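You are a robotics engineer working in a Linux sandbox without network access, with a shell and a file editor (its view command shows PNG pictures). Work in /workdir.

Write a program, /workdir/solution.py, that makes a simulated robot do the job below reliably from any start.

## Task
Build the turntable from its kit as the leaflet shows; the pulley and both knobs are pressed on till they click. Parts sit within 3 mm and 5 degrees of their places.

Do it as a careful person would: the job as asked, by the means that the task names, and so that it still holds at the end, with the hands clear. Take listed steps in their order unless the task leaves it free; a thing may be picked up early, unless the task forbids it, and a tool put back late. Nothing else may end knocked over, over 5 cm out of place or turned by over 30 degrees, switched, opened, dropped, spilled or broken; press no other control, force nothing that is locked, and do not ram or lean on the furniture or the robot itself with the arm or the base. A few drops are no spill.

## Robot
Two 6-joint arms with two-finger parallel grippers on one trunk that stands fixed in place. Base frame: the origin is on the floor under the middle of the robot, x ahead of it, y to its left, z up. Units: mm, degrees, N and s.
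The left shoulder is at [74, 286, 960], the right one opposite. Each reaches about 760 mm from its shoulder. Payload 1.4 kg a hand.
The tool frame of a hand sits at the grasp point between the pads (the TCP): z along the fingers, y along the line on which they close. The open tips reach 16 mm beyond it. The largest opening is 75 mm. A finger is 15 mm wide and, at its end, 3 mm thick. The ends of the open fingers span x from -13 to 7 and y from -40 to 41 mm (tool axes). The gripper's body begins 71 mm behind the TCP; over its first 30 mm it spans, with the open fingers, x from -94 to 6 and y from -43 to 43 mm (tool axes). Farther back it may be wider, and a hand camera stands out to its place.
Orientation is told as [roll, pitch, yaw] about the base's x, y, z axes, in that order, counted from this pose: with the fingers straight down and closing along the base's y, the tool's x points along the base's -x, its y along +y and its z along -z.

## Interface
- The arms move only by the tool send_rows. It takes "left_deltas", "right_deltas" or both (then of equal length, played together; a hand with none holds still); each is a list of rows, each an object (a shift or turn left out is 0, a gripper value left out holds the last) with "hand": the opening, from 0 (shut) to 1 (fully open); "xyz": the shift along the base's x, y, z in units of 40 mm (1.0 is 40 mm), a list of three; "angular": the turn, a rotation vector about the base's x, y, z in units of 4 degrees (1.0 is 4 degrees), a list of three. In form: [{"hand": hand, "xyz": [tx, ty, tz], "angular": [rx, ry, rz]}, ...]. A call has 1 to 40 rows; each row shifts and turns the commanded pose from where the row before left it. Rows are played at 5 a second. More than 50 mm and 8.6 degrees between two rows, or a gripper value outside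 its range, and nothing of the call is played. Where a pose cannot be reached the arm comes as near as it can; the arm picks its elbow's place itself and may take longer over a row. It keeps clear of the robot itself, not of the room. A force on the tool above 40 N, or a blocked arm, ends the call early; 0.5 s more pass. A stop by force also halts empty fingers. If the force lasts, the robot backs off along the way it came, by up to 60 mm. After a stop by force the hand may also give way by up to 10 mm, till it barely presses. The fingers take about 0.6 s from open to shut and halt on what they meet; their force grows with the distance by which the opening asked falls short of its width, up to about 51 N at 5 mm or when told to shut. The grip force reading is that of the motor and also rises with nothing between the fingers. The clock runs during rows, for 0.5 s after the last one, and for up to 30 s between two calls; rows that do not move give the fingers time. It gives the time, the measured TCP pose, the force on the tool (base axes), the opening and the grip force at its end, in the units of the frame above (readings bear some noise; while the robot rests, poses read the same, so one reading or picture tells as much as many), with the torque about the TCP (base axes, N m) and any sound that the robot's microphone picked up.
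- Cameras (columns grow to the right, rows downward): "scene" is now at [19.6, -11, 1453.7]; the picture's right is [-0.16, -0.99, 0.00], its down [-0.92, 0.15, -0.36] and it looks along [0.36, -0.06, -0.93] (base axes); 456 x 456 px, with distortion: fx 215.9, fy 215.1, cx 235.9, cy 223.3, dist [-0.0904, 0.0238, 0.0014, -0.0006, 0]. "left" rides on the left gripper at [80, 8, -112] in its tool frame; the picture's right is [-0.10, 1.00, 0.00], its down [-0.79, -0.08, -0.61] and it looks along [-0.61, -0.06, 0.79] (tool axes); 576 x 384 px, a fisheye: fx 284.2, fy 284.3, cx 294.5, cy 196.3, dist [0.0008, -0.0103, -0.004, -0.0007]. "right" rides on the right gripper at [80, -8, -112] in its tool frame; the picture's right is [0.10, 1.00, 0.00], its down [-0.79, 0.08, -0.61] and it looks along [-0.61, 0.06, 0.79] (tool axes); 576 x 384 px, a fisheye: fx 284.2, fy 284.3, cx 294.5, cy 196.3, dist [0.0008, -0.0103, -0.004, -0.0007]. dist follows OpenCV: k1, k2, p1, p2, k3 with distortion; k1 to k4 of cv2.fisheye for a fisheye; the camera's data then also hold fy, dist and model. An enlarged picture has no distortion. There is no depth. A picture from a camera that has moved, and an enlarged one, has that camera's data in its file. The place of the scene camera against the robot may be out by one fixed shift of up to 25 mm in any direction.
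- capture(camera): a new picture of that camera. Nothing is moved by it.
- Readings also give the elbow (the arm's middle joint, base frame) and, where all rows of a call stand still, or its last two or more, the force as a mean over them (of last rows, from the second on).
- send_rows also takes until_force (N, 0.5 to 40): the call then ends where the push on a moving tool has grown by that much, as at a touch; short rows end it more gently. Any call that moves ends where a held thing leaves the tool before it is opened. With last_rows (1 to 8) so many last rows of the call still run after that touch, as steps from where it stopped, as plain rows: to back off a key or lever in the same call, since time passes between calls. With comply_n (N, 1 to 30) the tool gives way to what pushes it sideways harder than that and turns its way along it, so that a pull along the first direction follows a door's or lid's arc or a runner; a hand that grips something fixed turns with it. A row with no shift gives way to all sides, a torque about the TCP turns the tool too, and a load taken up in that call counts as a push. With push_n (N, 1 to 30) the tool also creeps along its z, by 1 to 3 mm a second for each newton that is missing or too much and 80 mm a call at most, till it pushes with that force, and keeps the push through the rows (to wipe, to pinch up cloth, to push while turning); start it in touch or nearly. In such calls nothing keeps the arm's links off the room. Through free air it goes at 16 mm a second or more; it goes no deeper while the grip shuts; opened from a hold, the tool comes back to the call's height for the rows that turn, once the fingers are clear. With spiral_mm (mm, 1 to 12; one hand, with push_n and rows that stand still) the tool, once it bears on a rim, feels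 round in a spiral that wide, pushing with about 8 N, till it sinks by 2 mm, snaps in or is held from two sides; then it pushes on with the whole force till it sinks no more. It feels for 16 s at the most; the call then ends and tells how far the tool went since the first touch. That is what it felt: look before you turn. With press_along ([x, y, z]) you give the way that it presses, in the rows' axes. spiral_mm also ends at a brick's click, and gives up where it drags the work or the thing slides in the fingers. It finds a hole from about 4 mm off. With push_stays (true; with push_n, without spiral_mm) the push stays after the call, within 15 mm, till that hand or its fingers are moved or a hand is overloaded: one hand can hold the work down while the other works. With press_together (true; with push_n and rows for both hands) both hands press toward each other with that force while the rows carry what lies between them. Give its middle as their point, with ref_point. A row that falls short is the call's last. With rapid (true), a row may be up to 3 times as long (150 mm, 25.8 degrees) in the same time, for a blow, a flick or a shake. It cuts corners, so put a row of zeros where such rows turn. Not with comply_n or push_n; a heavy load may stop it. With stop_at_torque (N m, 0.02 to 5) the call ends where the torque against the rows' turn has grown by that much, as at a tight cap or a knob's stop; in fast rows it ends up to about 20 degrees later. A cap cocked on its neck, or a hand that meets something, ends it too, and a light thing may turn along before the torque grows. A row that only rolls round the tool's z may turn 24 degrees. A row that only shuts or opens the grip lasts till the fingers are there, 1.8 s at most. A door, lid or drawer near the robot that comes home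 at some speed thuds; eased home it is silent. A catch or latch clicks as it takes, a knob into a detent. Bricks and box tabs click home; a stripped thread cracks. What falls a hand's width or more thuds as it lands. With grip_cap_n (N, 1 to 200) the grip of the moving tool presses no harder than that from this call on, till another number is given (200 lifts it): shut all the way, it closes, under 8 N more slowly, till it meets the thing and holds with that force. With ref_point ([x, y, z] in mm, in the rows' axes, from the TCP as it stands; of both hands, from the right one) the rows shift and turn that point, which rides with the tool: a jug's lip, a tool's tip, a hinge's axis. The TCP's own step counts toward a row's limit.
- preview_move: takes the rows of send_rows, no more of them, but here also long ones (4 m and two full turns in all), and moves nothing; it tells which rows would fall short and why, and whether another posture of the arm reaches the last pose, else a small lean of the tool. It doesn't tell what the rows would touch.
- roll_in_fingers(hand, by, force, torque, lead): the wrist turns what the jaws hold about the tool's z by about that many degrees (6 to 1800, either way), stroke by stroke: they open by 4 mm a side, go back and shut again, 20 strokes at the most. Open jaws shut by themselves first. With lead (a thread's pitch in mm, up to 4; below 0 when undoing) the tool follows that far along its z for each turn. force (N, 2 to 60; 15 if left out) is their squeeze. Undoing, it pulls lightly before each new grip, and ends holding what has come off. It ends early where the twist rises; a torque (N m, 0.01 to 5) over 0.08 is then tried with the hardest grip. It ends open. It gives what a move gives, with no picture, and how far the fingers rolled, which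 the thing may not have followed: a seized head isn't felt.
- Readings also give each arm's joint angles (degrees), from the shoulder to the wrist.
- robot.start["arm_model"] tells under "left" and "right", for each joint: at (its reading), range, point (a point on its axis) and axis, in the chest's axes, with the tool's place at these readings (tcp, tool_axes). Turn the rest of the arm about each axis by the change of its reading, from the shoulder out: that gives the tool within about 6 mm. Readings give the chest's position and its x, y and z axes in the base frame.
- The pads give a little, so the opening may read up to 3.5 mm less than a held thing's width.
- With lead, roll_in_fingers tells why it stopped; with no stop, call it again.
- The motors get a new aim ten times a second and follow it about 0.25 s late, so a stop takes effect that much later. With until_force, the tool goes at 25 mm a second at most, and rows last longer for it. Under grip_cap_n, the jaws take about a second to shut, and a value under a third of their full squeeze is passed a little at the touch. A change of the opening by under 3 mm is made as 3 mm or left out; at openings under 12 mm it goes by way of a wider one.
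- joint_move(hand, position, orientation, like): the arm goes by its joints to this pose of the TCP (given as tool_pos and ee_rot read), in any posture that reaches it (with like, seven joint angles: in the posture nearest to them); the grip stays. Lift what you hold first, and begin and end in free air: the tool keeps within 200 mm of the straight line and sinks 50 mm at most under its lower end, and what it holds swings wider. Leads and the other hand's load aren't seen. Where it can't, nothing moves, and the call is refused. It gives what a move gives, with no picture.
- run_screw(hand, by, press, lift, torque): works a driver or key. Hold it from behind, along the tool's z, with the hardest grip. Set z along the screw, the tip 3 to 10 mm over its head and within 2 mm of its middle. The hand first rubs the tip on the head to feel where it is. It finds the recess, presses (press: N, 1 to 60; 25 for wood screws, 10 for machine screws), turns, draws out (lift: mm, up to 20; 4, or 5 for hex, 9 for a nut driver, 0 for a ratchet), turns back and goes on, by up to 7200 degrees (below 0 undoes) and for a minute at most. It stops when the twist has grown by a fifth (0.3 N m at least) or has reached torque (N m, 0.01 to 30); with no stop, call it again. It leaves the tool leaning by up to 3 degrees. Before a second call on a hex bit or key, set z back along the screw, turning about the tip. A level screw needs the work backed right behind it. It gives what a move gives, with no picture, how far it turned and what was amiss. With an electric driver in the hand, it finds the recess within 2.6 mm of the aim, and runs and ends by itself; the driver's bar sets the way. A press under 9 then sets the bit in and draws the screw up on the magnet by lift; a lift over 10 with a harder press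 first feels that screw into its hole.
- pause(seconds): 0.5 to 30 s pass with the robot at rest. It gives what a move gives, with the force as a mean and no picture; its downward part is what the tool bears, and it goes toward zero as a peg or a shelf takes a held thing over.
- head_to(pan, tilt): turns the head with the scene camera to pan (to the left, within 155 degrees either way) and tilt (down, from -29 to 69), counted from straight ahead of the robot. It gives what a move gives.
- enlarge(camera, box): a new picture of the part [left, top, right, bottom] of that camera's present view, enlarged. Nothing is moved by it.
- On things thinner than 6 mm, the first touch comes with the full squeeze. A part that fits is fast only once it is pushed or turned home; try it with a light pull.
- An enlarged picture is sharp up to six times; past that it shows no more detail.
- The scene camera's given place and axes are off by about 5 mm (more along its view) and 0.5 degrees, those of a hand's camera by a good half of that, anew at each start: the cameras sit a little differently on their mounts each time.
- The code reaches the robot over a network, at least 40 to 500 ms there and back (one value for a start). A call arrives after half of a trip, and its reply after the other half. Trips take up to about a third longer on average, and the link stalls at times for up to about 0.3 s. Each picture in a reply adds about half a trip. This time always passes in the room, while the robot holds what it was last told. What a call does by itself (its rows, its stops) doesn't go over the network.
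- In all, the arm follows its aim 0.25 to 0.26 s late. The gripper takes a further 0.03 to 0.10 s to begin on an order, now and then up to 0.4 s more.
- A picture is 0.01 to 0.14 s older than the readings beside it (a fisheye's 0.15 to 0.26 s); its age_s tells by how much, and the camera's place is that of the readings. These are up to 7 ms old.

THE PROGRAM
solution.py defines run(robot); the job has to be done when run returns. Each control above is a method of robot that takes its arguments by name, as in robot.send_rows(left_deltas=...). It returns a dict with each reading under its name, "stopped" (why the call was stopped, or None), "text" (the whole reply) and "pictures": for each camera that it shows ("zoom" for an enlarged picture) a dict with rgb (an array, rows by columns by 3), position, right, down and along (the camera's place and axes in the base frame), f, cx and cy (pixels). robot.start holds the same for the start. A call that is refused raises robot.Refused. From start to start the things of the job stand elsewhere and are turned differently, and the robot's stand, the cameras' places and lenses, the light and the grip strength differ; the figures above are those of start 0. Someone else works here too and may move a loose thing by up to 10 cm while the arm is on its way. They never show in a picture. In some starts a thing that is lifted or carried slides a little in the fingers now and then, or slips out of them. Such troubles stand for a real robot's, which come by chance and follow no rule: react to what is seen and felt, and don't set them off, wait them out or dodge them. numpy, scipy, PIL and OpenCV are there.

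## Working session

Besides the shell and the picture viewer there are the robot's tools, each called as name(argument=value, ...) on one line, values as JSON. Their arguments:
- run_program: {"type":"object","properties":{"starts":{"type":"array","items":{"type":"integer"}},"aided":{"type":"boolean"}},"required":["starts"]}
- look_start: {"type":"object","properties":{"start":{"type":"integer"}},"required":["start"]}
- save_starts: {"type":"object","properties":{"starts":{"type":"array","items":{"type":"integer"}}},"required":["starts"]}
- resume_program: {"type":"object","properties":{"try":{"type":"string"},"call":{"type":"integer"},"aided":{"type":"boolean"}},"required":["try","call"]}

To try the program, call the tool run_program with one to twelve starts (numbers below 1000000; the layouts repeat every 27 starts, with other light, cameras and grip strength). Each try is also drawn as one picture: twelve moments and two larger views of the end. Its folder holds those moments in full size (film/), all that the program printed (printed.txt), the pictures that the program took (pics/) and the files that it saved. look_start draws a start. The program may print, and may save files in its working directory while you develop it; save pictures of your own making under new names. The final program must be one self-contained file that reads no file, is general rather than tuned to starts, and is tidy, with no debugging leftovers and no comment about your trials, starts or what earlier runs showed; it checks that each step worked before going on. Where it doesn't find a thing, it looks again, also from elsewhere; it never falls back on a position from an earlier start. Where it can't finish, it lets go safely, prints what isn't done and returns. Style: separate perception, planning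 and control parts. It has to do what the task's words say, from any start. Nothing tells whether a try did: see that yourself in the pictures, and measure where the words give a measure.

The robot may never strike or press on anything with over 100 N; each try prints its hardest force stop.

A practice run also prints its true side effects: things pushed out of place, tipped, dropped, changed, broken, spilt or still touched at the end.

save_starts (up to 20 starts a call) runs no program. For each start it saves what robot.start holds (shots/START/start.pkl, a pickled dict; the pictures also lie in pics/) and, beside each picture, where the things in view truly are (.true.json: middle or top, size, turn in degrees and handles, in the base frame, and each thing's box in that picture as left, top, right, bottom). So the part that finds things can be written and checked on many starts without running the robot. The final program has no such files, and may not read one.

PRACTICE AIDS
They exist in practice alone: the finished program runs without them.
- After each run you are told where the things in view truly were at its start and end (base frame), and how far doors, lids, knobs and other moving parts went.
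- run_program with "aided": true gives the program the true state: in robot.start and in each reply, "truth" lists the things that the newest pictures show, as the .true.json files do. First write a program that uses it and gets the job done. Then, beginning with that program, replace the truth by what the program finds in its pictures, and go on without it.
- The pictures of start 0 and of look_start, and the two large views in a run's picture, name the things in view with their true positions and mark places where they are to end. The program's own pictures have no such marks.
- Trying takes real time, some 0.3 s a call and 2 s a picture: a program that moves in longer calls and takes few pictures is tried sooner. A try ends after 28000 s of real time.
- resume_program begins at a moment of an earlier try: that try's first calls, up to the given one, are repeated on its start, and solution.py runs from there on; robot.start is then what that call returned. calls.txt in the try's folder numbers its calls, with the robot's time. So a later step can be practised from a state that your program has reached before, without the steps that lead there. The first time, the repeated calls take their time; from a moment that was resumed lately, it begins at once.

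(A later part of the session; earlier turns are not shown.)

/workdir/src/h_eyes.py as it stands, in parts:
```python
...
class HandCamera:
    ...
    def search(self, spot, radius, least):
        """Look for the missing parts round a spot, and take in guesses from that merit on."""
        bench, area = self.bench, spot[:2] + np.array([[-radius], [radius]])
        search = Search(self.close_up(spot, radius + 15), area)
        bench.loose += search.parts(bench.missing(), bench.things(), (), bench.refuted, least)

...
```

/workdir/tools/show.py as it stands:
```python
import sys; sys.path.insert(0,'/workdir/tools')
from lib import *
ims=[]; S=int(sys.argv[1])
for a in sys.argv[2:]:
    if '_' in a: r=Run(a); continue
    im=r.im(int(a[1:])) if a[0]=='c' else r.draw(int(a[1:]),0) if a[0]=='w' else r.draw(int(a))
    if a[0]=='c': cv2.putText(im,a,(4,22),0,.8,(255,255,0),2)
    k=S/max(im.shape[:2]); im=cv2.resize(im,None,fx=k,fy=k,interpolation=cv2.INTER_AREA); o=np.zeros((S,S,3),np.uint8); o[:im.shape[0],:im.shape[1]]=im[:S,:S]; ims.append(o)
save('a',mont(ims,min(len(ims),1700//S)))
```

```bash
cd /workdir && cat src/f_arm.py; cat src/d_kit.py
```

```text
# ============================================================================
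# The robot's build. A posture is six angles (degrees): the arm's bearing,
# shoulder, elbow, wrist pitch, wrist swing and roll.
# ============================================================================

SHOULDER_OFFSET, UPPER_ARM, FOREARM, WRIST_LINK = 20.0, 264.0, 252.2, 74.0
STRAIGHT_ELBOW = 13.8
WRIST_TO_TCP = np.array([44.0, 0.0, 166.4])
JOINT_LIMITS = np.array([[-140, 140], [-60, 110], [STRAIGHT_ELBOW, 160], [-88, 88], [-88, 88], [-118, 118]], float)
JOINT_STIFFNESS = np.array([400.0, 400, 400, 20, 20, 20])      # N m for each radian
ARM_ROOTS = {"left": (60, 300, 0), "right": (60, -300, 0)}      # from the chest
TRUNK = Shape([block((316, 830), -300, -75, "black"),
               *[rod(90, -80, 50, "black", at=root[:2]) for root in ARM_ROOTS.values()]])


class Kinematics:
    """Postures and tool poses of an arm whose first axis stands upright through the root."""

    def __init__(self, root):
        self.root = np.array(root, float)

    def chain(self, posture):
        """A point on each joint's axis, these axes, and the tool's pose."""
        a, s, e, p, w, r = np.moveaxis(np.radians(posture), -1, 0)[..., None]
        out, side = np.cos(a) * X + np.sin(a) * Y, np.cos(a) * Y - np.sin(a) * X

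        def leaning(angle):
            return np.sin(angle) * out + np.cos(angle) * Z

        shoulder = self.root + SHOULDER_OFFSET * out
        elbow = shoulder + UPPER_ARM * leaning(s)
        knuckle = elbow + FOREARM * leaning(s + e - np.radians(STRAIGHT_ELBOW))
        link, inward = leaning(s + e + p), leaning(s + e + p + np.pi / 2)
        wrist = knuckle + WRIST_LINK * link
        z = np.cos(w) * link + np.sin(w) * side
        x = np.cos(r) * inward + np.sin(r) * np.cross(z, inward)
        tool = np.zeros(z.shape[:-1] + (4, 4))
        tool[..., :3, :] = np.stack([x, np.cross(z, x), z, wrist + WRIST_TO_TCP[0] * x + WRIST_TO_TCP[2] * z], -1)
        tool[..., 3, 3] = 1
        points = np.stack([self.root + 0 * z, shoulder, elbow, knuckle, wrist, wrist], -2)
        return points, np.stack([Z + 0 * z, side, side, side, -inward, z], -2), tool

    def tool(self, posture):
        return self.chain(posture)[2]

    def posture(self, tool):
        """The postures for tool poses; the elbow is straight where they are too far off."""
        x, z = tool[..., :3, 0], tool[..., :3, 2]
        wrist = tool[..., :3, 3] - WRIST_TO_TCP[0] * x - WRIST_TO_TCP[2] * z - self.root
        out = unit(wrist * (1, 1, 0))
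        side = np.cross(Z, out)
        swing = (z * side).sum(-1)
        link = unit(z - swing[..., None] * side)
        inward = np.cross(side, link)
        knuckle = wrist - WRIST_LINK * link
        ahead, up = (knuckle * out).sum(-1) - SHOULDER_OFFSET, knuckle[..., 2]
        cosine = (ahead ** 2 + up ** 2 - UPPER_ARM ** 2 - FOREARM ** 2) / (2 * UPPER_ARM * FOREARM)
        bend = np.arccos(np.clip(cosine, -1, 1))
        shoulder = np.arctan2(ahead, up) - np.arctan2(FOREARM * np.sin(bend), UPPER_ARM + FOREARM * np.cos(bend))
        elbow = bend + np.radians(STRAIGHT_ELBOW)
        pitch = np.arctan2((link * out).sum(-1), link[..., 2]) - shoulder - elbow
        roll = np.arctan2((x * np.cross(z, inward)).sum(-1), (x * inward).sum(-1))
        angles = [np.arctan2(out[..., 1], out[..., 0]), shoulder, elbow, pitch, np.arcsin(np.clip(swing, -1, 1)), roll]
        return wrap(np.degrees(np.stack(angles, -1)))


class ArmModel:
    """Where a hand truly is in the world for a given reading; a Kalman filter learns it from the hand's pictures.

    The state holds four twists or postures: the errors of the root, of the joints and of the tool, and the
    joints' play, which is forgotten as the arm moves on.
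    """

    PLAY = np.array([1.1, 1.1, 1.1, 0.3, 0.3, 0.3])
    PRIOR = np.concatenate([[12, 12, 12, 0.7, 0.7, 0.5], [1, 1, 1, 2, 2, 2], [3, 3, 3, 0.4, 0.4, 0.4], PLAY])

    def __init__(self, chest, side):
        self.chest, self.kinematics = chest, Kinematics(np.add(chest, ARM_ROOTS[side]))
        self.base = np.eye(4)
        self.forget()

    def forget(self):
        self.state, self.variance = np.zeros(24), np.diag(self.PRIOR ** 2)

    def _errors(self):
        root, joints, tool, play = self.state.reshape(4, 6)
        return self.base @ twist(root, self.kinematics.root), joints, twist(tool + play, np.zeros(3))

    @property
    def root(self):
        return apply(self._errors()[0], self.kinematics.root)

    def hand_at(self, posture):
        root, joints, tool = self._errors()
        return root @ self.kinematics.tool(posture + joints) @ tool

    def posture_for(self, hands):
        """The postures to command for hand poses, and the angle that each has to spare (0 or less: out of reach)."""
        root, joints, tool = self._errors()
        true = self.kinematics.posture(inverse(root) @ hands @ inverse(tool))
        posture = true - joints
        spare = np.minimum(posture - JOINT_LIMITS[:, 0], JOINT_LIMITS[:, 1] - posture).min(-1)
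        bend = np.minimum(true[..., 2], posture[..., 2]) - STRAIGHT_ELBOW
        within = np.clip(posture, JOINT_LIMITS[:, 0] + (1, 1, -10, 1, 1, 1), JOINT_LIMITS[:, 1] - 1)
        return within, np.minimum(spare, 0.4 * bend)

    def balks_at(self, postures):
        """Which postures the robot won't take as, by its own readings, they bring the hand too near its trunk."""
        tools = self.kinematics.tool(postures)
        centres = GRIPPER_BALLS[:, :3] @ tools[:, :3, :3].swapaxes(1, 2) + tools[:, None, :3, 3] - self.chest
        room = TRUNK.distance(centres.reshape(-1, 3)).reshape(centres.shape[:2]) - GRIPPER_BALLS[:, 3]
        return room.min(1) < 3

    def pushing(self, hand, point, force):
        """The pose to aim at so that a hand that is held at its pose pushes straight down on a point."""
        posture = self.posture_for(hand)[0]
        shifts, axes = np.split(self._slopes(posture)[:, 6:12].T, 2, 1)
        levers = (np.degrees(shifts) + np.cross(axes, point - hand[:3, 3]))[:, 2] / 1000
        return self.hand_at(posture - np.degrees(force * levers / JOINT_STIFFNESS))

    def travel(self, distance, strain):
        """Take in that the hand has moved that far, and that the force on it has changed by that much."""
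        kept = np.concatenate([np.ones(18), np.full(6, np.exp(-distance / 80))])
        share = max(1 - kept[-1] ** 2, 0.3) + (strain / 8) ** 2
        fresh = np.concatenate([np.zeros(18), share * self.PLAY ** 2])
        self.state, self.variance = self.state * kept, self.variance * np.outer(kept, kept) + np.diag(fresh)

    def _slopes(self, posture):
        """How the hand shifts and turns with each entry of the state."""
        root, joints, _ = self._errors()
        hand = self.hand_at(posture)
        points, axes, _ = self.kinematics.chain(posture + joints)
        points = apply(root, np.vstack([points[[0, 0, 0]], points]))
        axes = np.vstack([np.eye(3), axes]) @ root[:3, :3].T
        turns = np.hstack([np.radians(np.cross(axes, hand[:3, 3] - points)), axes]).T
        own = np.kron(np.eye(2), hand[:3, :3])
        return np.hstack([np.vstack([root[:3, :3], np.zeros((3, 3))]), turns, own, own])

    def doubt(self, posture):
        slopes = self._slopes(posture)
        return np.linalg.cholesky(slopes @ self.variance @ slopes.T)

    def learn(self, posture, seen, variance):
        """Take in that the hand was seen at a pose, with that variance."""
        before = self.state
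        for _ in range(3):
            slopes, hand = self._slopes(posture), self.hand_at(posture)
            miss = np.concatenate([(seen - hand)[:3, 3], np.degrees(turn_vector(seen[:3, :3] @ hand[:3, :3].T))])
            gain = self.variance @ slopes.T @ np.linalg.inv(slopes @ self.variance @ slopes.T + variance)
            self.state = before + gain @ (miss + slopes @ (self.state - before))
        self.variance = self.variance - gain @ slopes @ self.variance
        self.variance = (self.variance + self.variance.T) / 2


FULL_GAP = 75.0
FINGER_FRONT = 6.5
# Sections through a finger: z, the x of its back, and how far its inner and outer faces lie from the pad.
FINGER = np.array([[16.5, -6.5, 0, 3.2], [-11, -34, 1.9, 7.6], [-36, -60, 3.6, 18.3], [-51, -94, 4.6, 25],
                   [-71, -94, 5, 26]])
# Balls round the gripper's body, its motor and its camera: x, y, z, radius.
GRIPPER_BALLS = np.array([*[(x, y, -76, 18) for x in (-10, -44, -78) for y in (-26, 0, 26)],
                          (-44, 0, -110, 30), (-44, 0, -140, 30), (-44, 0, -170, 38),
                          *[(x, 0, -128, 10) for x in (0, 20, 40, 60)], (90, -9, -125, 17), (90, 9, -125, 17)], float)


def make_hand_balls():
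    """Balls round the shut hand, and the side to which each moves as it opens."""
    balls = [(*ball, 0) for ball in GRIPPER_BALLS]
    for z in (14.9, 10, 3, -4, -11, -21, -33, -46, -60):
        back, inner, outer = (np.interp(-z, -FINGER[:, 0], FINGER[:, k]) for k in (1, 2, 3))
        radius = (outer - inner) / 2
        balls += [(x, side * (inner + radius), z, radius, side) for side in (-1, 1)
                  for x in np.linspace(FINGER_FRONT - 0.6 * radius, back + 1.4 * radius, 3)]
    balls = np.array(balls)
    return balls[:, :3], balls[:, 3], balls[:, 4]


HAND_BALLS, HAND_RADII, HAND_SIDES = make_hand_balls()


def finger_edges(gap):
    """The edges of the fingers that their hand's camera sees well."""
    runs = [((5.7, 3.3, 13.5), (5.7, 7.6, -11)), ((5.7, 8.3, -13), (5.7, 19.5, -40)),
            ((5.7, 1.5, 16.3), (5.7, 2.3, 16.3)), ((5.7, -0.1, 14.5), (-6.7, -0.1, 14.5)),
            ((-6.7, -0.1, 14.5), (-44.3, 2.4, -22))]
    borders = [(np.array(run) + Y * gap / 2) * (1, side, 1) for run in runs for side in (-1, 1)]
    return Shape([rod(0.01, 0, 0.01, "black", rims=NEITHER)], borders)


@cache
def finger_faces(gap):
    """The planes that bound the convex pieces of both fingers, and their rail."""
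    pieces = [[(x, side * (gap / 2 + y), z) for z, back, inner, outer in FINGER[k:k + 2]
               for x in (FINGER_FRONT, back) for y in (inner, outer + 0.5)] for k in range(3) for side in (-1, 1)]
    pieces.append([(x, y, z) for x in (-94, 6) for y in (-60, 60) for z in (-53, -92)])
    return [ConvexHull(corners).equations for corners in pieces]


def fingers_hide(gap, eye, points):
    """Which points, given in the hand's frame, the fingers hide from the eye."""
    hidden = np.zeros(len(points), bool)
    for faces in finger_faces(round(gap)):
        rates = (points - eye) @ faces[:, :3].T
        shares = (0.6 - faces[:, :3] @ eye - faces[:, 3]) / np.where(rates == 0, 1e-9, rates)
        hidden |= np.where(rates < 0, shares, 0).max(1) < np.where(rates >= 0, shares, 1).min(1)
    return hidden


# ============================================================================
# The kit. The world frame lies in the middle of the kit board's top, with x
# away from the robot. A part's frame lies at its foot, with z along its axis.
# ============================================================================

BOARD_HALF = np.array([190.0, 440.0])
TABLE_Z = -9.0
DECK_SIZE = (300, 230)
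DECK_Z = 40.0       # the top of the plinth
SOCKET_Z = 22.0     # the floor of its holes

CENTRE_HOLE, MOTOR_HOLE, PILLAR_HOLE, REST_HOLE = (-35, -12), (-110, 85), (108, 62), (108, -20)
TONE_SHAFT, VOLUME_SHAFT, IDLER_POST = (-128, -92), (72, -92), (-107, 60)
PILLAR_HOLDER, REST_HOLDER, SPINDLE_HOLDER = (15, -200), (15, -270), (-130, -270)
TAIL_PIN = (0, 31)


def pin(width, low, high, chamfer, tip, at=(0, 0)):
    return [rod(width, low, high - chamfer, "steel", at=at, rims=BOTTOM),
            rod(width, high - chamfer, high, "steel", top=tip, at=at, rims=TOP)]


def peg(width, high, material):
    return [rod(width - 3, 0, 1.5, material, top=width, rims=BOTTOM), rod(width, 1.5, high, material)]


def sleeve(width, high, socket, material):
    return rod(width, 0, high, material, holes=[bore(socket, 0, high - 1, rims=BOTTOM)])


def make_board():
    x, y = BOARD_HALF - 6
    corners = [(-x, -y, 0), (x, -y, 0), (x, y, 0), (-x, y, 0)]
    grid = [((-x, k, 0), (x, k, 0)) for k in range(-400, 401, 50)]
    grid += [((k, -y, 0), (k, y, 0)) for k in range(-150, 151, 50)]
    return Shape([block(2 * BOARD_HALF, TABLE_Z, -1, "pine", rims=TOP)],
                 [(corners[k - 1], corners[k]) for k in range(4)], grid)


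def make_plinth():
    holes = [bore(width, SOCKET_Z, DECK_Z, at, TOP)
             for width, at in ((23, CENTRE_HOLE), (33, MOTOR_HOLE), (17, PILLAR_HOLE))]
    holes.append(block((17, 11.2), SOCKET_Z, DECK_Z, None, REST_HOLE, rims=TOP))
    solids = [block(DECK_SIZE, 10, DECK_Z, "wood", holes=holes, rims=TOP)]
    for at in (TONE_SHAFT, VOLUME_SHAFT):
        solids += [rod(14, DECK_Z, 41.7, "steel", at=at), *pin(5.9, 41.7, 52, 2.1, 3.6, at)]
    return Shape(solids + [rod(11.9, DECK_Z, 58, "brass", at=IDLER_POST), *pin(6, 58, 76.2, 3, 3, IDLER_POST)])


BOARD = make_board()
PLINTH = make_plinth()
HOLDERS = Shape([
    block((36, 36), 0, 18, "pine", PILLAR_HOLDER, [bore(17.8, 0, 18, PILLAR_HOLDER, TOP)]),
    block((30, 36), 0, 18, "pine", REST_HOLDER, [block((11.8, 17.8), 0, 18, None, REST_HOLDER, rims=TOP)]),
    block((36, 36), 0, 24, "pine", SPINDLE_HOLDER, [bore(9.6, 0, 24, SPINDLE_HOLDER, TOP)])])

SHAPES = {
    "bearing": Shape([*peg(22, 18, "brass"), rod(32, 18, 30, "brass", holes=[bore(8.5, 18, 30, rims=TOP)])]),
    "motor": Shape([*peg(32, 30, "blue"), rod(28.7, 30, 33.6, "steel"), *pin(5, 33.6, 46, 1.5, 3.2)]),
    "spindle": Shape([rod(7.9, 0, 21.2, "steel"), rod(27.9, 21.2, 25, "steel"), *pin(6.9, 25, 68, 3.4, 3.5)]),
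    "pulley": Shape([sleeve(16, 13.8, 5.7, "brass"), rod(15.4, 13.8, 17, "brass", rims=TOP)]),
    "knob": Shape([sleeve(24, 11.8, 6.7, "cream"), rod(24, 11.8, 16, "cream", rims=NEITHER, fillet=1.5)]),
    "idler": Shape([rod(32, 0, 11, "green", holes=[bore(6.8, 0, 11)])]),
    "platter": Shape([rod(170, 0, 14, "steel", holes=[bore(151.4, 0, 14)]),
                      rod(30, 0, 14, "steel", holes=[bore(7.8, 0, 14)]),
                      *[block((66, 12), 0, 13.4, "steel", (44, 0), frame=pose(turn(Z, 90 * k))) for k in range(4)]]),
    "mat": Shape([rod(164, 0, 3, "cork", holes=[bore(8, 0, 3, rims=BOTTOM)]),
                  rod(38, 3, 15, "red", holes=[bore(8, 3, 15, rims=TOP)])]),
    "rest": Shape([block((16, 10), 0, 18, "black"), block((22, 14), 18, 56, "black"),
                   *[block((5, 14), 56, 68, "black", (x, 0), rims=TOP) for x in (-8.5, 8.5)]]),
    "pillar": Shape([*peg(16, 18, "steel"), rod(28, 18, 52, "steel"), *pin(8, 52, 74, 3, 4.1)]),
    "tone arm": Shape([rod(24, 0, 18, "black", holes=[bore(8.7, 0, 18)]),
                       rod(9, -130, -11.5, "steel", frame=pose(turn(X, -90), (0, 0, 8.8))),
                       block((16, 30), 0, 6.5, "black", (0, 26)), *pin(6, 6.5, 24.3, 3, 3, TAIL_PIN),
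                       block((17.5, 38), 10.5, 14.5, "black", (0, -149)),
                       block((13.5, 22), 0, 10.5, "red", (0, -153)),
                       block((15.5, 5), 12.5, 14.5, "black", (16.5, -154))]),
    "weight": Shape([rod(48, 0, 8, "black", holes=[bore(8, 0, 8, rims=BOTTOM)]),
                     rod(29.8, 8, 26.2, "black", rims=BOTTOM, fillet=2.4)]),
    "ring": Shape([rod(26, 0, 14, "grey", holes=[bore(6.8, 0, 14)])]),
}

SYMMETRY = {"platter": 90, "rest": 180, "tone arm": 360}        # the other parts are round
TWO_SIDED = ("idler", "ring", "platter")
LOOK_ALIKE = ("bearing", "motor", "pulley", "knob", "idler", "weight", "ring")
LYING_TILT = {"bearing": 73, "spindle": 104, "weight": 117}     # the other parts lie level

# A seat: where on its host a part goes, the heights of the part's foot when it is home and when it first
# touches, whether it clicks, and a neighbour that it only just gets past.
Seat = namedtuple("Seat", "label kind host at home entry clicks passes", defaults=[False, None])
BUILD_ORDER = [
    Seat("bearing", "bearing", "plinth", CENTRE_HOLE, 22, 40),
    Seat("motor", "motor", "plinth", MOTOR_HOLE, 22, 40),
    Seat("spindle", "spindle", "bearing", (0, 0), 30.8, 52),
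    Seat("pulley", "pulley", "motor", (0, 0), 55.8, 68, True),
    Seat("tone knob", "knob", "plinth", TONE_SHAFT, 41.7, 52, True),
    Seat("volume knob", "knob", "plinth", VOLUME_SHAFT, 41.7, 52, True),
    Seat("idler", "idler", "plinth", IDLER_POST, 58, 76),
    Seat("platter", "platter", "spindle", (0, 0), 56, 99, passes="idler"),
    Seat("mat", "mat", "spindle", (0, 0), 70, 99),
    Seat("rest", "rest", "plinth", REST_HOLE, 22, 40),
    Seat("pillar", "pillar", "plinth", PILLAR_HOLE, 22, 40),
    Seat("tone arm", "tone arm", "pillar", (0, 0), 74, 96),
    Seat("weight", "weight", "spindle", (0, 0), 85, 99),
    Seat("ring", "ring", "tone arm", TAIL_PIN, 80.5, 98.3),
]

LEAFLET_LEAN = pose(turn(Y, 25))
LEAFLET = Shape([block((4, 424), 0, 300, "paper", (2, 0), frame=LEAFLET_LEAN)])

# Brightness, red less green, and green less blue, in logarithms against the board's green.
COLOURS = {
    "black": ((-2.4, -0.5), (0.02, 0.18), (-0.32, -0.1)),
    "blue": ((-2.0, 0.2), (-0.6, -0.03), (-0.8, -0.32)),
    "brass": ((-1.6, 0.9), (0.08, 0.8), (0.42, 1.2)),
    "cork": ((-0.5, 0.7), (0.18, 0.42), (0.08, 0.33)),
    "cream": ((0.05, 1.2), (0.03, 0.17), (-0.26, -0.02)),
    "green": ((-1.8, 0.6), (-0.7, -0.22), (0.05, 0.45)),
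    "grey": ((-1.8, 1.0), (0.02, 0.14), (-0.32, -0.12)),
    "red": ((-2.0, 0.6), (0.5, 1.8), (-0.35, 0.1)),
    "steel": ((-1.0, 1.2), (0.0, 0.14), (-0.33, -0.12)),
    "wood": ((-0.6, 0.5), (0.2, 0.45), (-0.14, 0.1)),
    "gleaming brass": ((0.45, 1.4), (0.03, 0.25), (-0.05, 0.6)),
}
MIRRORING = ("steel", "grey", "brass")
```

```bash
cd /workdir && python tools/show.py 560 021_start64 c305 c312 c326 c311 c325 c327 && python - <<'E'
import pickle
L=pickle.load(open('runs/021_start64/log.pkl','rb'))
L=L[0] if isinstance(L,tuple) else L
L=L['log'] if isinstance(L,dict) else L
for i in range(309,326):
    n,k,r=L[i]
    if n=='send_rows': print(i,r['right_tool_pos'],r['right_ee_rot'],r['right_wrist_force'],r['right_wrist_torque'],r['right_joint angles'],r.get('heard'),len(k['right_deltas']))
E
grep -h "press .*CLICK\|lower.*CLICK" runs/02[01]*/printed.txt | awk '{print $3,$4}' | sort | uniq -c
```

```text
309 [367.3, -18.9, 823.4] [1.9, -36.0, 38.2] [-2.4, -1.0, 5.3] [-0.04, 0.0, -0.01] [42.3, 21.6, 0.0, 122.1, 0.3, 90.5, 3.3] None 4
310 [366.7, -18.8, 821.8] [1.8, -36.1, 38.3] [-7.2, -5.8, 17.9] [-0.05, 0.01, 0.03] [42.4, 21.8, 0.0, 122.4, -0.3, 90.6, 3.3] None 4
313 [365.4, -18.4, 821.4] [1.5, -35.4, 38.5] [-2.5, -2.8, 9.3] [0.23, -0.04, 0.02] [42.7, 22.0, 0.0, 121.8, 0.8, 90.9, 3.4] None 5
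314 [365.2, -18.6, 821.0] [1.6, -35.2, 38.3] [-2.3, -2.3, 13.1] [0.1, -0.03, 0.03] [42.7, 22.1, 0.0, 121.7, 1.1, 90.9, 3.6] None 4
315 [365.9, -20.0, 820.6] [1.6, -35.4, 38.3] [-1.4, -0.9, 15.4] [0.04, -0.02, -0.06] [42.4, 22.0, 0.0, 122.1, 0.6, 90.8, 3.4] None 4
316 [364.7, -20.1, 819.7] [1.5, -35.2, 38.5] [-2.5, -1.6, 18.8] [-0.06, -0.15, -0.07] [42.5, 22.0, 0.0, 122.2, 0.6, 90.8, 3.3] None 4
317 [364.5, -21.6, 818.9] [1.5, -35.2, 38.4] [-1.2, 0.0, 17.6] [-0.07, -0.02, -0.03] [42.4, 21.9, 0.0, 122.5, 0.3, 90.7, 3.2] None 4
318 [363.8, -21.2, 818.5] [1.6, -34.9, 38.5] [-0.3, -0.8, 20.0] [0.01, -0.01, 0.0] [42.5, 22.0, 0.0, 122.3, 0.7, 90.7, 3.3] None 4
319 [361.0, -22.2, 815.4] [1.6, -33.9, 38.5] [-1.4, -1.3, 22.1] [0.2, -0.14, -0.02] [42.6, 22.4, 0.0, 122.0, 1.6, 90.7, 3.4] None 4
320 [360.5, -23.0, 814.3] [1.6, -33.8, 38.4] [-1.6, -0.8, 21.7] [0.09, -0.1, -0.02] [42.6, 22.5, 0.0, 122.3, 1.4, 90.7, 3.5] None 4
321 [360.1, -24.2, 812.5] [1.6, -33.6, 38.4] [-0.2, -0.3, 22.5] [0.06, -0.12, -0.02] [42.5, 22.7, 0.0, 122.4, 1.3, 90.6, 3.4] None 4
322 [366.1, -19.2, 820.4] [1.7, -35.4, 38.1] [-4.6, -4.8, 15.7] [0.04, -0.05, 0.03] [42.5, 22.1, 0.0, 121.9, 0.5, 90.8, 3.6] None 17
323 [362.1, -19.9, 833.4] [2.8, -34.1, 37.3] [3.7, 3.4, -10.9] [0.08, 0.19, -0.04] [42.4, 20.2, 0.0, 120.3, 5.3, 90.1, 4.2] None 11
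324 [358.7, -21.5, 836.5] [2.7, -33.2, 37.4] [1.6, 2.3, -10.7] [0.13, 0.15, 0.0] [42.6, 19.6, 0.0, 119.9, 7.2, 90.1, 4.3] None 4
     12 lower to
      3 press 10
     25 press 14
     15 press 18
      2 press 22
      3 press 6
```

View /workdir/v/a.png

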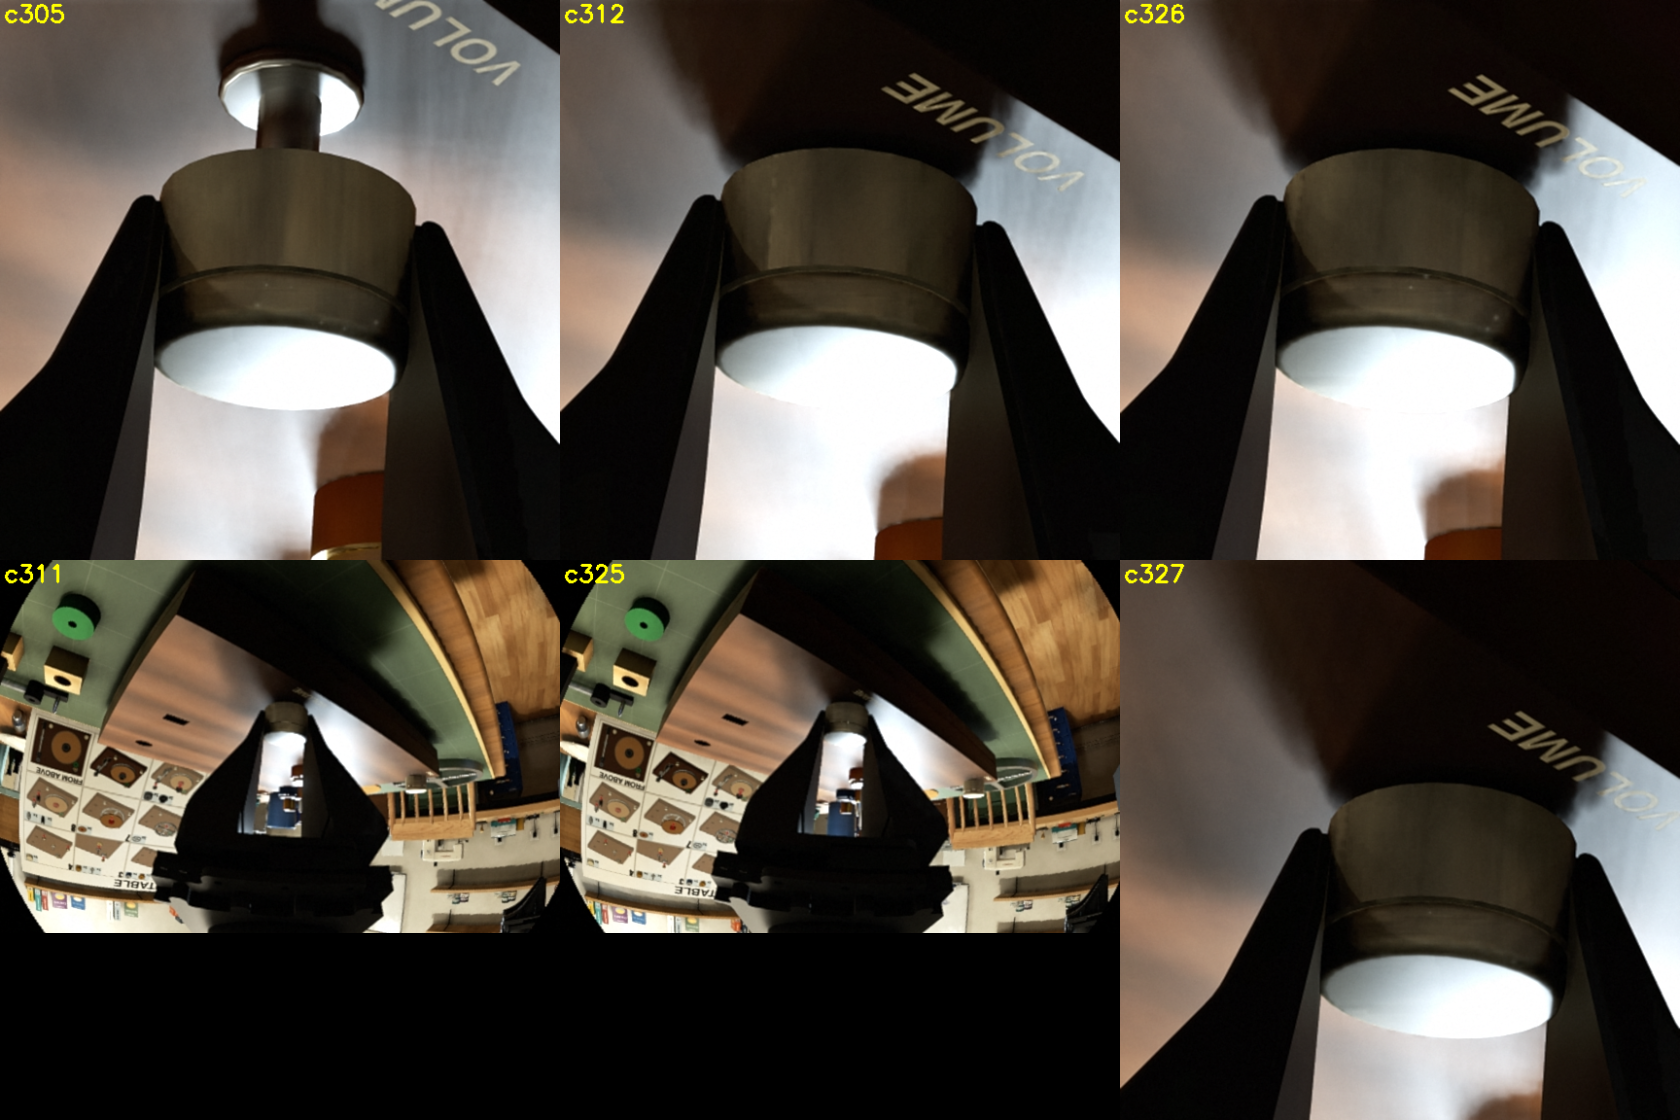

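```bash
cd /workdir && python - <<'E'
import pickle,re
L=pickle.load(open('runs/021_start64/log.pkl','rb'))
L=L[0] if isinstance(L,tuple) else L
L=L['log'] if isinstance(L,dict) else L
for i,(n,k,r) in enumerate(L):
    t=r.get('text','')
    if re.search('heard|snap|click|pop|sound|thud',t) or 'heard' in r: print(i,n,r.get('heard'),[l for l in t.splitlines() if re.search('heard|snap|click|pop|sound|thud',l)])
print(L[310][2]['text']); print(L[311][2]['text'][:600])
E
grep -h -B3 "lower.*CLICK" runs/02[01]*/printed.txt | grep "lower.*CLICK" | cut -c1-120
```

```text
223 send_rows snap ['heard: snap']
270 send_rows snap ['heard: snap']
360 send_rows pop ['heard: pop']
clock: 447.1
left_tool_pos: [185.4, 540.8, 995.6]
left_ee_rot: [0.0, 0.3, -0.2]
left_wrist_force: [1.1, -1.0, -0.5]
left_wrist_torque: [-0.02, -0.01, -0.03]
left_finger_gap: 39.8
left_gripper_force: 0.0
left_joint angles: [-54.7, 5.0, 0.0, 95.9, 79.3, 90.2, -54.9]
left_elbow: [84.9, 335.1, 1222.9]
right_tool_pos: [366.7, -18.8, 821.8]
right_ee_rot: [1.8, -36.1, 38.3]
right_wrist_force: [-7.2, -5.8, 17.9]
right_wrist_torque: [-0.05, 0.01, 0.03]
right_finger_gap: 22.6
right_gripper_force: 58.5
right_joint angles: [42.4, 21.8, 0.0, 122.4, -0.3, 90.6, 3.3]
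right_elbow: [147.1, -220.9, 1204.9]
right joints allow a turn about the tool's z of: [120.0, -120.0]
chest position: [-0.2, -0.2, 960.0]
chest axes: [[1.0, 0.0, 0.0004], [0.0, 1.0, 0.0001], [-0.0004, -0.0001, 1.0]]
head pan, tilt: [0.1, 68.6]
taken
 437  733   lower to -1.5 at [0.7 0.1 0.4] [-0.2 -0.   0.2] F [2.9 1.1 5.9] CLICK
 227  292   lower to -4.5 at [ 0.4 -0.6  0.1] [-0.3 -0.6 -0. ] F [0.8 0.8 6.2] CLICK
 293  408   lower to -4.5 at [-0.9 -0.1 -0.6] [0.1 0.2 0.2] F [ 1.2  0.  13. ] CLICK
 394  669   lower to -1.5 at [-0.3 -0.4 -0.1] [-0.1 -0.1  0.1] F [-0.2  0.2  2.3] CLICK
 324  458   lower to -1.5 at [-0.3 -0.2 -0.1] [ 0.1 -0.3 -0.1] F [1.3 0.4 5.1] CLICK
 251  374   lower to -1.5 at [0.3 0.2 0.9] [ 0.1  0.  -0.1] F [1.5 0.7 5.5] CLICK
 254  377   lower to -3.5 at [0.4 0.2 0.7] [ 0.  -0.1 -0.1] F [-1.1 -0.4  9.6] CLICK
 268  337   lower to -4.5 at [-0.3 -0.6  0. ] [-0.   0.2 -0.1] F [ 0.1  0.2 14.8] CLICK
 230  406   lower to -4.5 at [-0.6 -0.5  0.4] [-0.1 -0.2  0. ] F [ 2.   0.9 11.1] CLICK
 264  476   lower to -1.5 at [ 0.5 -0.1 -0.2] [ 0.3 -0.6  0.3] F [-1.1  1.2  2.7] CLICK
 310  542   lower to -4.5 at [-0.9 -0.3  0.1] [-0.2 -0.   0.3] F [ 0.1  0.2 14.2] CLICK
 368  454   lower to -1.5 at [-0.1  0.1  0.5] [ 0.1 -0.1 -0.1] F [ 0.2 -0.6  1.7] CLICK
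```

```bash
cd /workdir && sed -n '/^class Router/,/^def lookout/p' src/i_plan.py | head -230; grep -n "def spread" -A8 src/*.py
```

```text
class Router:
    """Plans how a part gets to its seat: by which hand and grip, and by way of which stops on the board.

    Tables of costs run over places of the part, hands, grips and the turns that leave the part the same.
    """

    def __init__(self, kind, goal, stroke, models, obstacles, failed=()):
        self.kind, self.stroke, self.models, self.obstacles, self.failed = kind, stroke, models, obstacles, failed
        self.shape, self.grips = SHAPES[kind], grips_for(kind)
        self.turns = equal_turns(SYMMETRY.get(kind, 10))
        self.goals = goal @ equal_turns(15)[:6 if kind == "platter" else 1]
        self.goal_costs = np.minimum(np.arange(len(self.goals)), 1) * 4.0
        self.stops = []         # batches of places, their turns, and the cost of going on from each
        self.breadth = 0
        self.onward = self._cheapest(self._table(self.goals, self.turns, self.grips, stroke), self.goal_costs)

    def first_leg(self, part, hands, inertia):
        """How to pick the part up where it is; the inertia is the cost of turning a hand from how it is now."""
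        places = np.array([part.pose] + [upended(part).pose] * (self.kind in TWO_SIDED))
        table = self._table(places, self.turns, self.grips, LIFT)
        awkward = table.min() > AWKWARD
        if awkward:
            table = self._table(places, self.turns, self.grips, LIFT, -6)
        while self._worth_more_stops((table + self.onward[..., None]).min()) and np.isfinite(table.min()):
            self._add_stops()
        grip, step = np.indices(table.shape[2:]).reshape(2, -1)
        poses, tweaks = self.turns[step] @ self.grips.poses[grip], np.zeros((len(grip), 6))
        totals = table.reshape(*table.shape[:2], -1) + self.onward[:, grip] + inertia * turning(places, poses, hands)
        rng = np.random.default_rng(0)
        for strict in (-6, -3, -1, LAX, LAX, LAX) if awkward and np.isfinite(totals.min()) else ():
            parents = np.repeat(np.argsort(totals.min((0, 1)))[:80], 25)
            grip, step = grip[parents], step[parents]
            tweaks = tweaks[parents] + rng.normal(size=(len(parents), 6)) * rng.uniform(size=(len(parents), 1))
            poses = self.turns[step] @ self.grips.poses[grip] @ [twist(tweak * TWEAK, PINCH) for tweak in tweaks]
            totals = self._tweaked_table(places, poses, grip, (tweaks ** 2).sum(1), strict)
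            totals += self.onward[:, grip] + inertia * turning(places, poses, hands)
        place, side, best = np.unravel_index(totals.argmin(), totals.shape)
        pinched = apply(self.turns[step[best]] @ self.grips.poses[grip[best]], PINCH)
        return Leg(totals.min(), list(self.models)[side], places[place], poses[best], self.grips.widths[grip[best]],
                   pinched, norm(tweaks[best]) ** 2)

    def next_place(self, side, held, width, flaw):
        """Where to take a part that is held so: its pose there, or None, and whether that is its seat.

        The more flawed the grip, the rather it goes to a stop, to be gripped anew.
        """
        grip = Grips(inverse(held)[None], np.array([width]), np.zeros(1))
        while True:
            best = (np.inf, None, False)
            for places, turns, onward in [(self.goals, self.turns, self.goal_costs + 2 * flaw - 4)] + self.stops:
                if self.kind not in SYMMETRY:
                    turns = turns @ pose(turn(Z, 90 - np.degrees(np.arctan2(held[1, 1], held[1, 0]))))
                seat = places is self.goals
                table = self._table(places, turns, grip, self.stroke if seat else LIFT, LAX)
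                totals = table[:, list(self.models).index(side), 0] + onward[:, None]
                if totals.min(initial=np.inf) < best[0]:
                    place, step = np.unravel_index(totals.argmin(), totals.shape)
                    best = (totals.min(), places[place] @ turns[step], seat)
            if not self._worth_more_stops(best[0]):
                return best[1:]
            self._add_stops()

    def _worth_more_stops(self, cost):
        return cost > 10 + 12 * self.breadth and self.breadth < 2

    def _table(self, places, turns, grips, stroke, strict=1.0):
        hands = places[:, None, None] @ turns[None, None] @ grips.poses[None, :, None]
        shape = hands.shape[:3]
        hands, grip = hands.reshape(-1, 4, 4), np.indices(shape)[1].ravel()
        costs = np.full((len(self.models), len(hands)), np.inf)
        level = np.flatnonzero((hands[:, 2, 2] < -0.2) & (np.abs(hands[:, 2, 1]) < 0.65))
        for some in np.array_split(level, 1 + len(level) // 4000):
            costs[:, some] = [straining(model, hands[some], stroke, max(strict, LAX)) for model in self.models.values()]
            some = some[np.isfinite(costs[:, some]).any(0)]
            lean = np.degrees(np.arccos(np.minimum(-hands[some, 2, 2], 1)))
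            widths = grips.widths[grip[some]]
            room = np.maximum(crowding(hands[some], widths + OPENING, self.obstacles, strict),
                              crowding(hands[some], widths, [t for t in self.obstacles if t is not TABLE], strict))
            costs[:, some] += room + (lean / 35) ** 2 + grips.costs[grip[some]] / 2
        if grips is self.grips:
            costs += self._grip_costs[:, grip] / 2
        return costs.reshape(-1, *shape).swapaxes(0, 1)

    def _tweaked_table(self, places, poses, grip, flaws, strict):
        """The costs of poses that are tweaks of these usual grips, with the fingers barely open."""
        gaps = self.grips.widths[grip] + LEAST_OPENING
        costs = self.grips.costs[grip] + np.where(flaws < WORST_FLAW, flaws, np.inf)
        table = self._table(places, np.eye(4)[None], Grips(poses, gaps - OPENING, costs), LIFT, strict)[..., 0]
        return table + self._grip_costs[:, grip] / 2 + crowding(poses, gaps, [Thing(self.shape, np.eye(4))], LAX)

    @cached_property
    def _grip_costs(self):
        """For each hand, the cost of coming near the part itself, and of gripping it in a way that has failed."""
        room = crowding(self.grips.poses, self.grips.widths + OPENING, [Thing(self.shape, np.eye(4))])
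        costs = np.array([room] * len(self.models))
        for count, leg in enumerate(self.failed, 1):
            unlike = np.linalg.norm(self.grips.poses[:, 2, :3] - leg.grip[2, :3], axis=1)
            costs[list(self.models).index(leg.side)] += count * (1 + 3 * np.exp(-(unlike / 0.3) ** 2))
        return costs

    @staticmethod
    def _cheapest(table, onward):
        return (table.min(-1) + onward[:, None, None]).min(0, initial=np.inf)

    def _add_stops(self):
        """Also think of setting the part down on the way: upright at first, then leaning or lying too."""
        self.breadth += 1
        spots = lattice(25 - BOARD_HALF, BOARD_HALF - 25, 41.2).reshape(-1, 3)
        batches = []
        for rotation, turns, penalty, falls_upright in self._attitudes():
            places = shifted(np.array([resting(self.shape, rotation)] * len(spots)), spots)
            if not falls_upright:
                free = self._free(places)
            table = self._table(places[free], turns, self.grips, LIFT).min(-1, keepdims=True)
            batches.append((places[free], turns, penalty, table, batches[0][3] if falls_upright else table))
        for _ in range(4):
            self.stops = [(places, turns, STOP_COST + penalty + (leaving[..., 0] + self.onward).min((1, 2)))
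                          for places, turns, penalty, _, leaving in batches]
            for batch, stop in zip(batches, self.stops):
                self.onward = np.minimum(self.onward, self._cheapest(batch[3], stop[2]))

    def _attitudes(self):
        """Ways to set the part down: its rotation, equal turns, a penalty, and whether it then falls upright."""
        if self.kind in SYMMETRY:
            yaws = range(0, SYMMETRY[self.kind], 30)
            ways = [(turn(Z, yaw), self.turns, 0, False) for yaw in yaws]
        else:
            ways = [(np.eye(3), equal_turns(20), 3 * (self.kind == "spindle"), False)]
        if self.breadth > 1 and self.shape.radius < 60:
            headings = [turn(Z, yaw) for yaw in range(0, 360, 30)]
            leans = [share * RIGHTS_ITSELF[self.kind] for share in (0.5, 1) if self.kind in RIGHTS_ITSELF]
            ways += [(heading @ turn(Y, lean), equal_turns(180), 1 + k, True)
                     for k, lean in enumerate(leans) for heading in headings]
            if self.kind != "idler":
                lying = turn(Y, LYING_TILT.get(self.kind, 90))
                ways += [(heading @ lying, equal_turns(180), 2, False) for heading in headings]
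        return ways

    def _free(self, places):
        """Which places leave room round the part, well within the board."""
        hulls = self.shape.hull @ places[0, :3, :3].T + places[:, None, :3, 3]
        free = (np.abs(hulls[..., :2]) < BOARD_HALF - 6).all((1, 2))
        others = [thing for thing in self.obstacles if thing is not TABLE]
        for rows, _, distance in distances(hulls, np.full(hulls.shape[1], 14), others):
            free[rows[distance < 14]] = False
        return free


def eased(count):
    return (1 - np.cos(np.pi * np.arange(1, count + 1) / count)) / 2


def straight(start, goal, pace=30.0):
    """Hand poses along a straight line, one for each row."""
    rows = max(norm((goal - start)[:3, 3]) / pace, angle_of(goal @ inverse(start)) / 7)
    return [between(start, goal, share) for share in eased(int(1.6 * rows) + 1)]


def swing(model, start, goal, pace=40.0):
    """Hand poses along which the joints turn evenly."""
    a, b = (model.posture_for(hand)[0] for hand in (start, goal))
    probe = model.hand_at(np.linspace(a, b, 11))
    rows = 10 * max(max(norm((q - p)[:3, 3]) / pace, angle_of(q @ inverse(p)) / 7.5) for p, q in zip(probe, probe[1:]))
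    return list(model.hand_at(a + np.outer(eased(int(1.6 * rows) + 1), b - a)))


def raised(model, hand, rise):
    """The hand's pose that much higher, and drawn in as far as the arm's reach demands."""
    out = unit((hand[:3, 3] - model.root) * (1, 1, 0))
    shifts = np.outer(sorted(range(-200, 100, 4), key=abs), out) + rise * Z
    spare = model.posture_for(shifted(np.array([hand] * len(shifts)), shifts))[1]
    return shifted(hand, shifts[np.argmax(np.minimum(spare, np.clip(model.posture_for(hand)[1], 2, 4) - 0.01))])


class Pathfinder:
    """Plans ways that keep a hand, open so wide, and the points of its load clear of the obstacles."""

    def __init__(self, model, gap, load, obstacles):
        self.model, self.gap, self.load, self.obstacles = model, gap, load, obstacles
        self.radii = np.concatenate([HAND_RADII, np.zeros(len(load))])

    def across(self, start, goal):
        """The hand's poses on the lowest way up and across to a pose from which it can go down to the goal."""
        model = self.model
        far = norm((goal - start)[:2, 3]) > 50
        lowest = max(start[2, 3], goal[2, 3], ABOVE_PARTS if far and not len(self.load) else 0)
        best = (np.inf, None)
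        for tucked, rise in product((False, True), range(0, 211, 15)):
            marks = [raised(model, hand, lowest + rise - hand[2, 3]) for hand in (start, goal)]
            if tucked:
                marks[1:1] = [drawn_in(model, hand) for hand in marks]
            path = straight(start, marks[0])
            for a, b in zip(marks, marks[1:]):
                path += swing(model, a, b)
            hands = model.hand_at(model.posture_for(np.array([start] + path + straight(marks[-1], goal)))[0])
            lack = self._lack(hands, len(path))
            if lack < 0.7 * best[0]:
                best = (lack, list(hands[1:len(path) + 1]))
                Pathfinder.lack = self.lacks.max(); Pathfinder.info = (tucked, rise, self.centres[np.unravel_index(self.lacks.argmax(), self.lacks.shape)])  # DEV
            if lack < 1:
                break
        return best[1]

    def next_stop(self, hand, top, goal, daring):
        """How far a hand that is now at a pose may go from the top toward the goal without a new look."""
        hands = np.array([between(top, goal, share) for share in np.linspace(0, 1, 30)])
        way = np.linalg.norm((hands - hand)[:, :3, 3], axis=1) + 2 * angle_of(goal @ inverse(hand))
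        tight = np.flatnonzero(self._room(self._centres(hands)).min(1) + daring < np.minimum(STRAY * way, CLEARANCE))
        return hands[max(tight[0] - 1, 0)] if len(tight) else goal

    def _lack(self, hands, top):
        """How badly a path lacks room. Little is needed right over its start, and from its top on over its end."""
        centres = np.repeat(self._centres(hands), 2, 0)
        centres = (centres[1:] + centres[:-1]) / 2
        aside, short = (np.linalg.norm((centres - centres[k])[..., :2], axis=-1) for k in (0, -1))
        aside[2 * top + 1:] = np.minimum(aside, short)[2 * top + 1:]
        lacks = (np.minimum(0.5 * aside - 1, CLEARANCE) - self._room(centres)) * (aside > 1)
        self.lacks, self.centres = lacks, centres  # DEV
        return (lacks.max(1, initial=0) ** 3).sum()

    def _centres(self, hands):
        return np.concatenate([hand_balls(hands, self.gap), [apply(hand, self.load) for hand in hands]], 1)

    def _room(self, centres):
        room = np.full(centres.shape[:2], CLEARANCE)
        for rows, balls, distance in distances(centres, self.radii + CLEARANCE, self.obstacles):
            room[rows, balls] = np.minimum(room[rows, balls], distance - self.radii[balls])
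        return room


src/e_fit.py:91:def spread(shift, tilt, lift=None, spin=None, axes=np.eye(3)):
src/e_fit.py-92-    """How far a pose may be off (mm, degrees); lift and spin are along and about the third of the axes."""
src/e_fit.py-93-    sizes = [shift, shift, shift if lift is None else lift, tilt, tilt, tilt if spin is None else spin]
src/e_fit.py-94-    return np.kron(np.eye(2), axes) * sizes
src/e_fit.py-95-
src/e_fit.py-96-
src/e_fit.py-97-def across(doubt, ray):
src/e_fit.py-98-    """The doubt without any shift along the ray."""
src/e_fit.py-99-    return np.vstack([doubt[:3] - np.outer(ray, ray) @ doubt[:3], doubt[3:]])
```

```bash
cd /workdir && grep -l "press 26 " runs/*/printed.txt; grep -h "press .*CLICK" runs/*/printed.txt | awk '{print $3,$4}' | sort | uniq -c; grep "press 2[26] .*CLICK" runs/*/printed.txt | cut -c1-150; python - <<'E'
import pickle,re,glob,collections
C=collections.Counter()
for f in sorted(glob.glob('runs/*/log.pkl')):
    try: L=pickle.load(open(f,'rb'))
    except Exception as e: continue
    L=L[0] if isinstance(L,tuple) else L
    L=L['log'] if isinstance(L,dict) else L
    for e in L:
        n,k,r=e[:3]
        if 'heard' in r or 'heard' in r.get('text',''): C[n,str(r.get('heard'))]+=1
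print(C)
E
```

```text
runs/013_start10/printed.txt
runs/021_start64/printed.txt
     13 press 10
     50 press 14
     45 press 18
      5 press 22
      3 press 6
runs/014_start13/printed.txt: 345  622   press 22 F [-1.3 -2.5 15.1] over [-2.4  9.5 15.4] at [-0.9 -0.6 -3.2] CLICK
runs/014_start2/printed.txt: 293  442   press 22 F [ 1.4  0.7 17.9] over [ 4.4 -2.  13.8] at [-1.4  0.3 -2.7] CLICK
runs/019_start58/printed.txt: 403  554   press 22 F [ 0.1  1.7 15.5] over [  8.7 -12.   16.6] at [-1.   1.8 -3.1] CLICK
runs/020_start79/printed.txt: 438  832   press 22 F [-1.5 -1.7 17.7] over [31.6 22.6 44.8] at [-2.6 -3.5 -7.5] CLICK
runs/021_start59/printed.txt: 198  250   press 22 F [-0.3  0.  16.3] over [25.5 18.4 29.8] at [-2.1 -1.5 -6. ] CLICK
Counter({('send_rows', 'snap'): 137, ('send_rows', 'thud'): 4, ('send_rows', 'pop'): 1})
```

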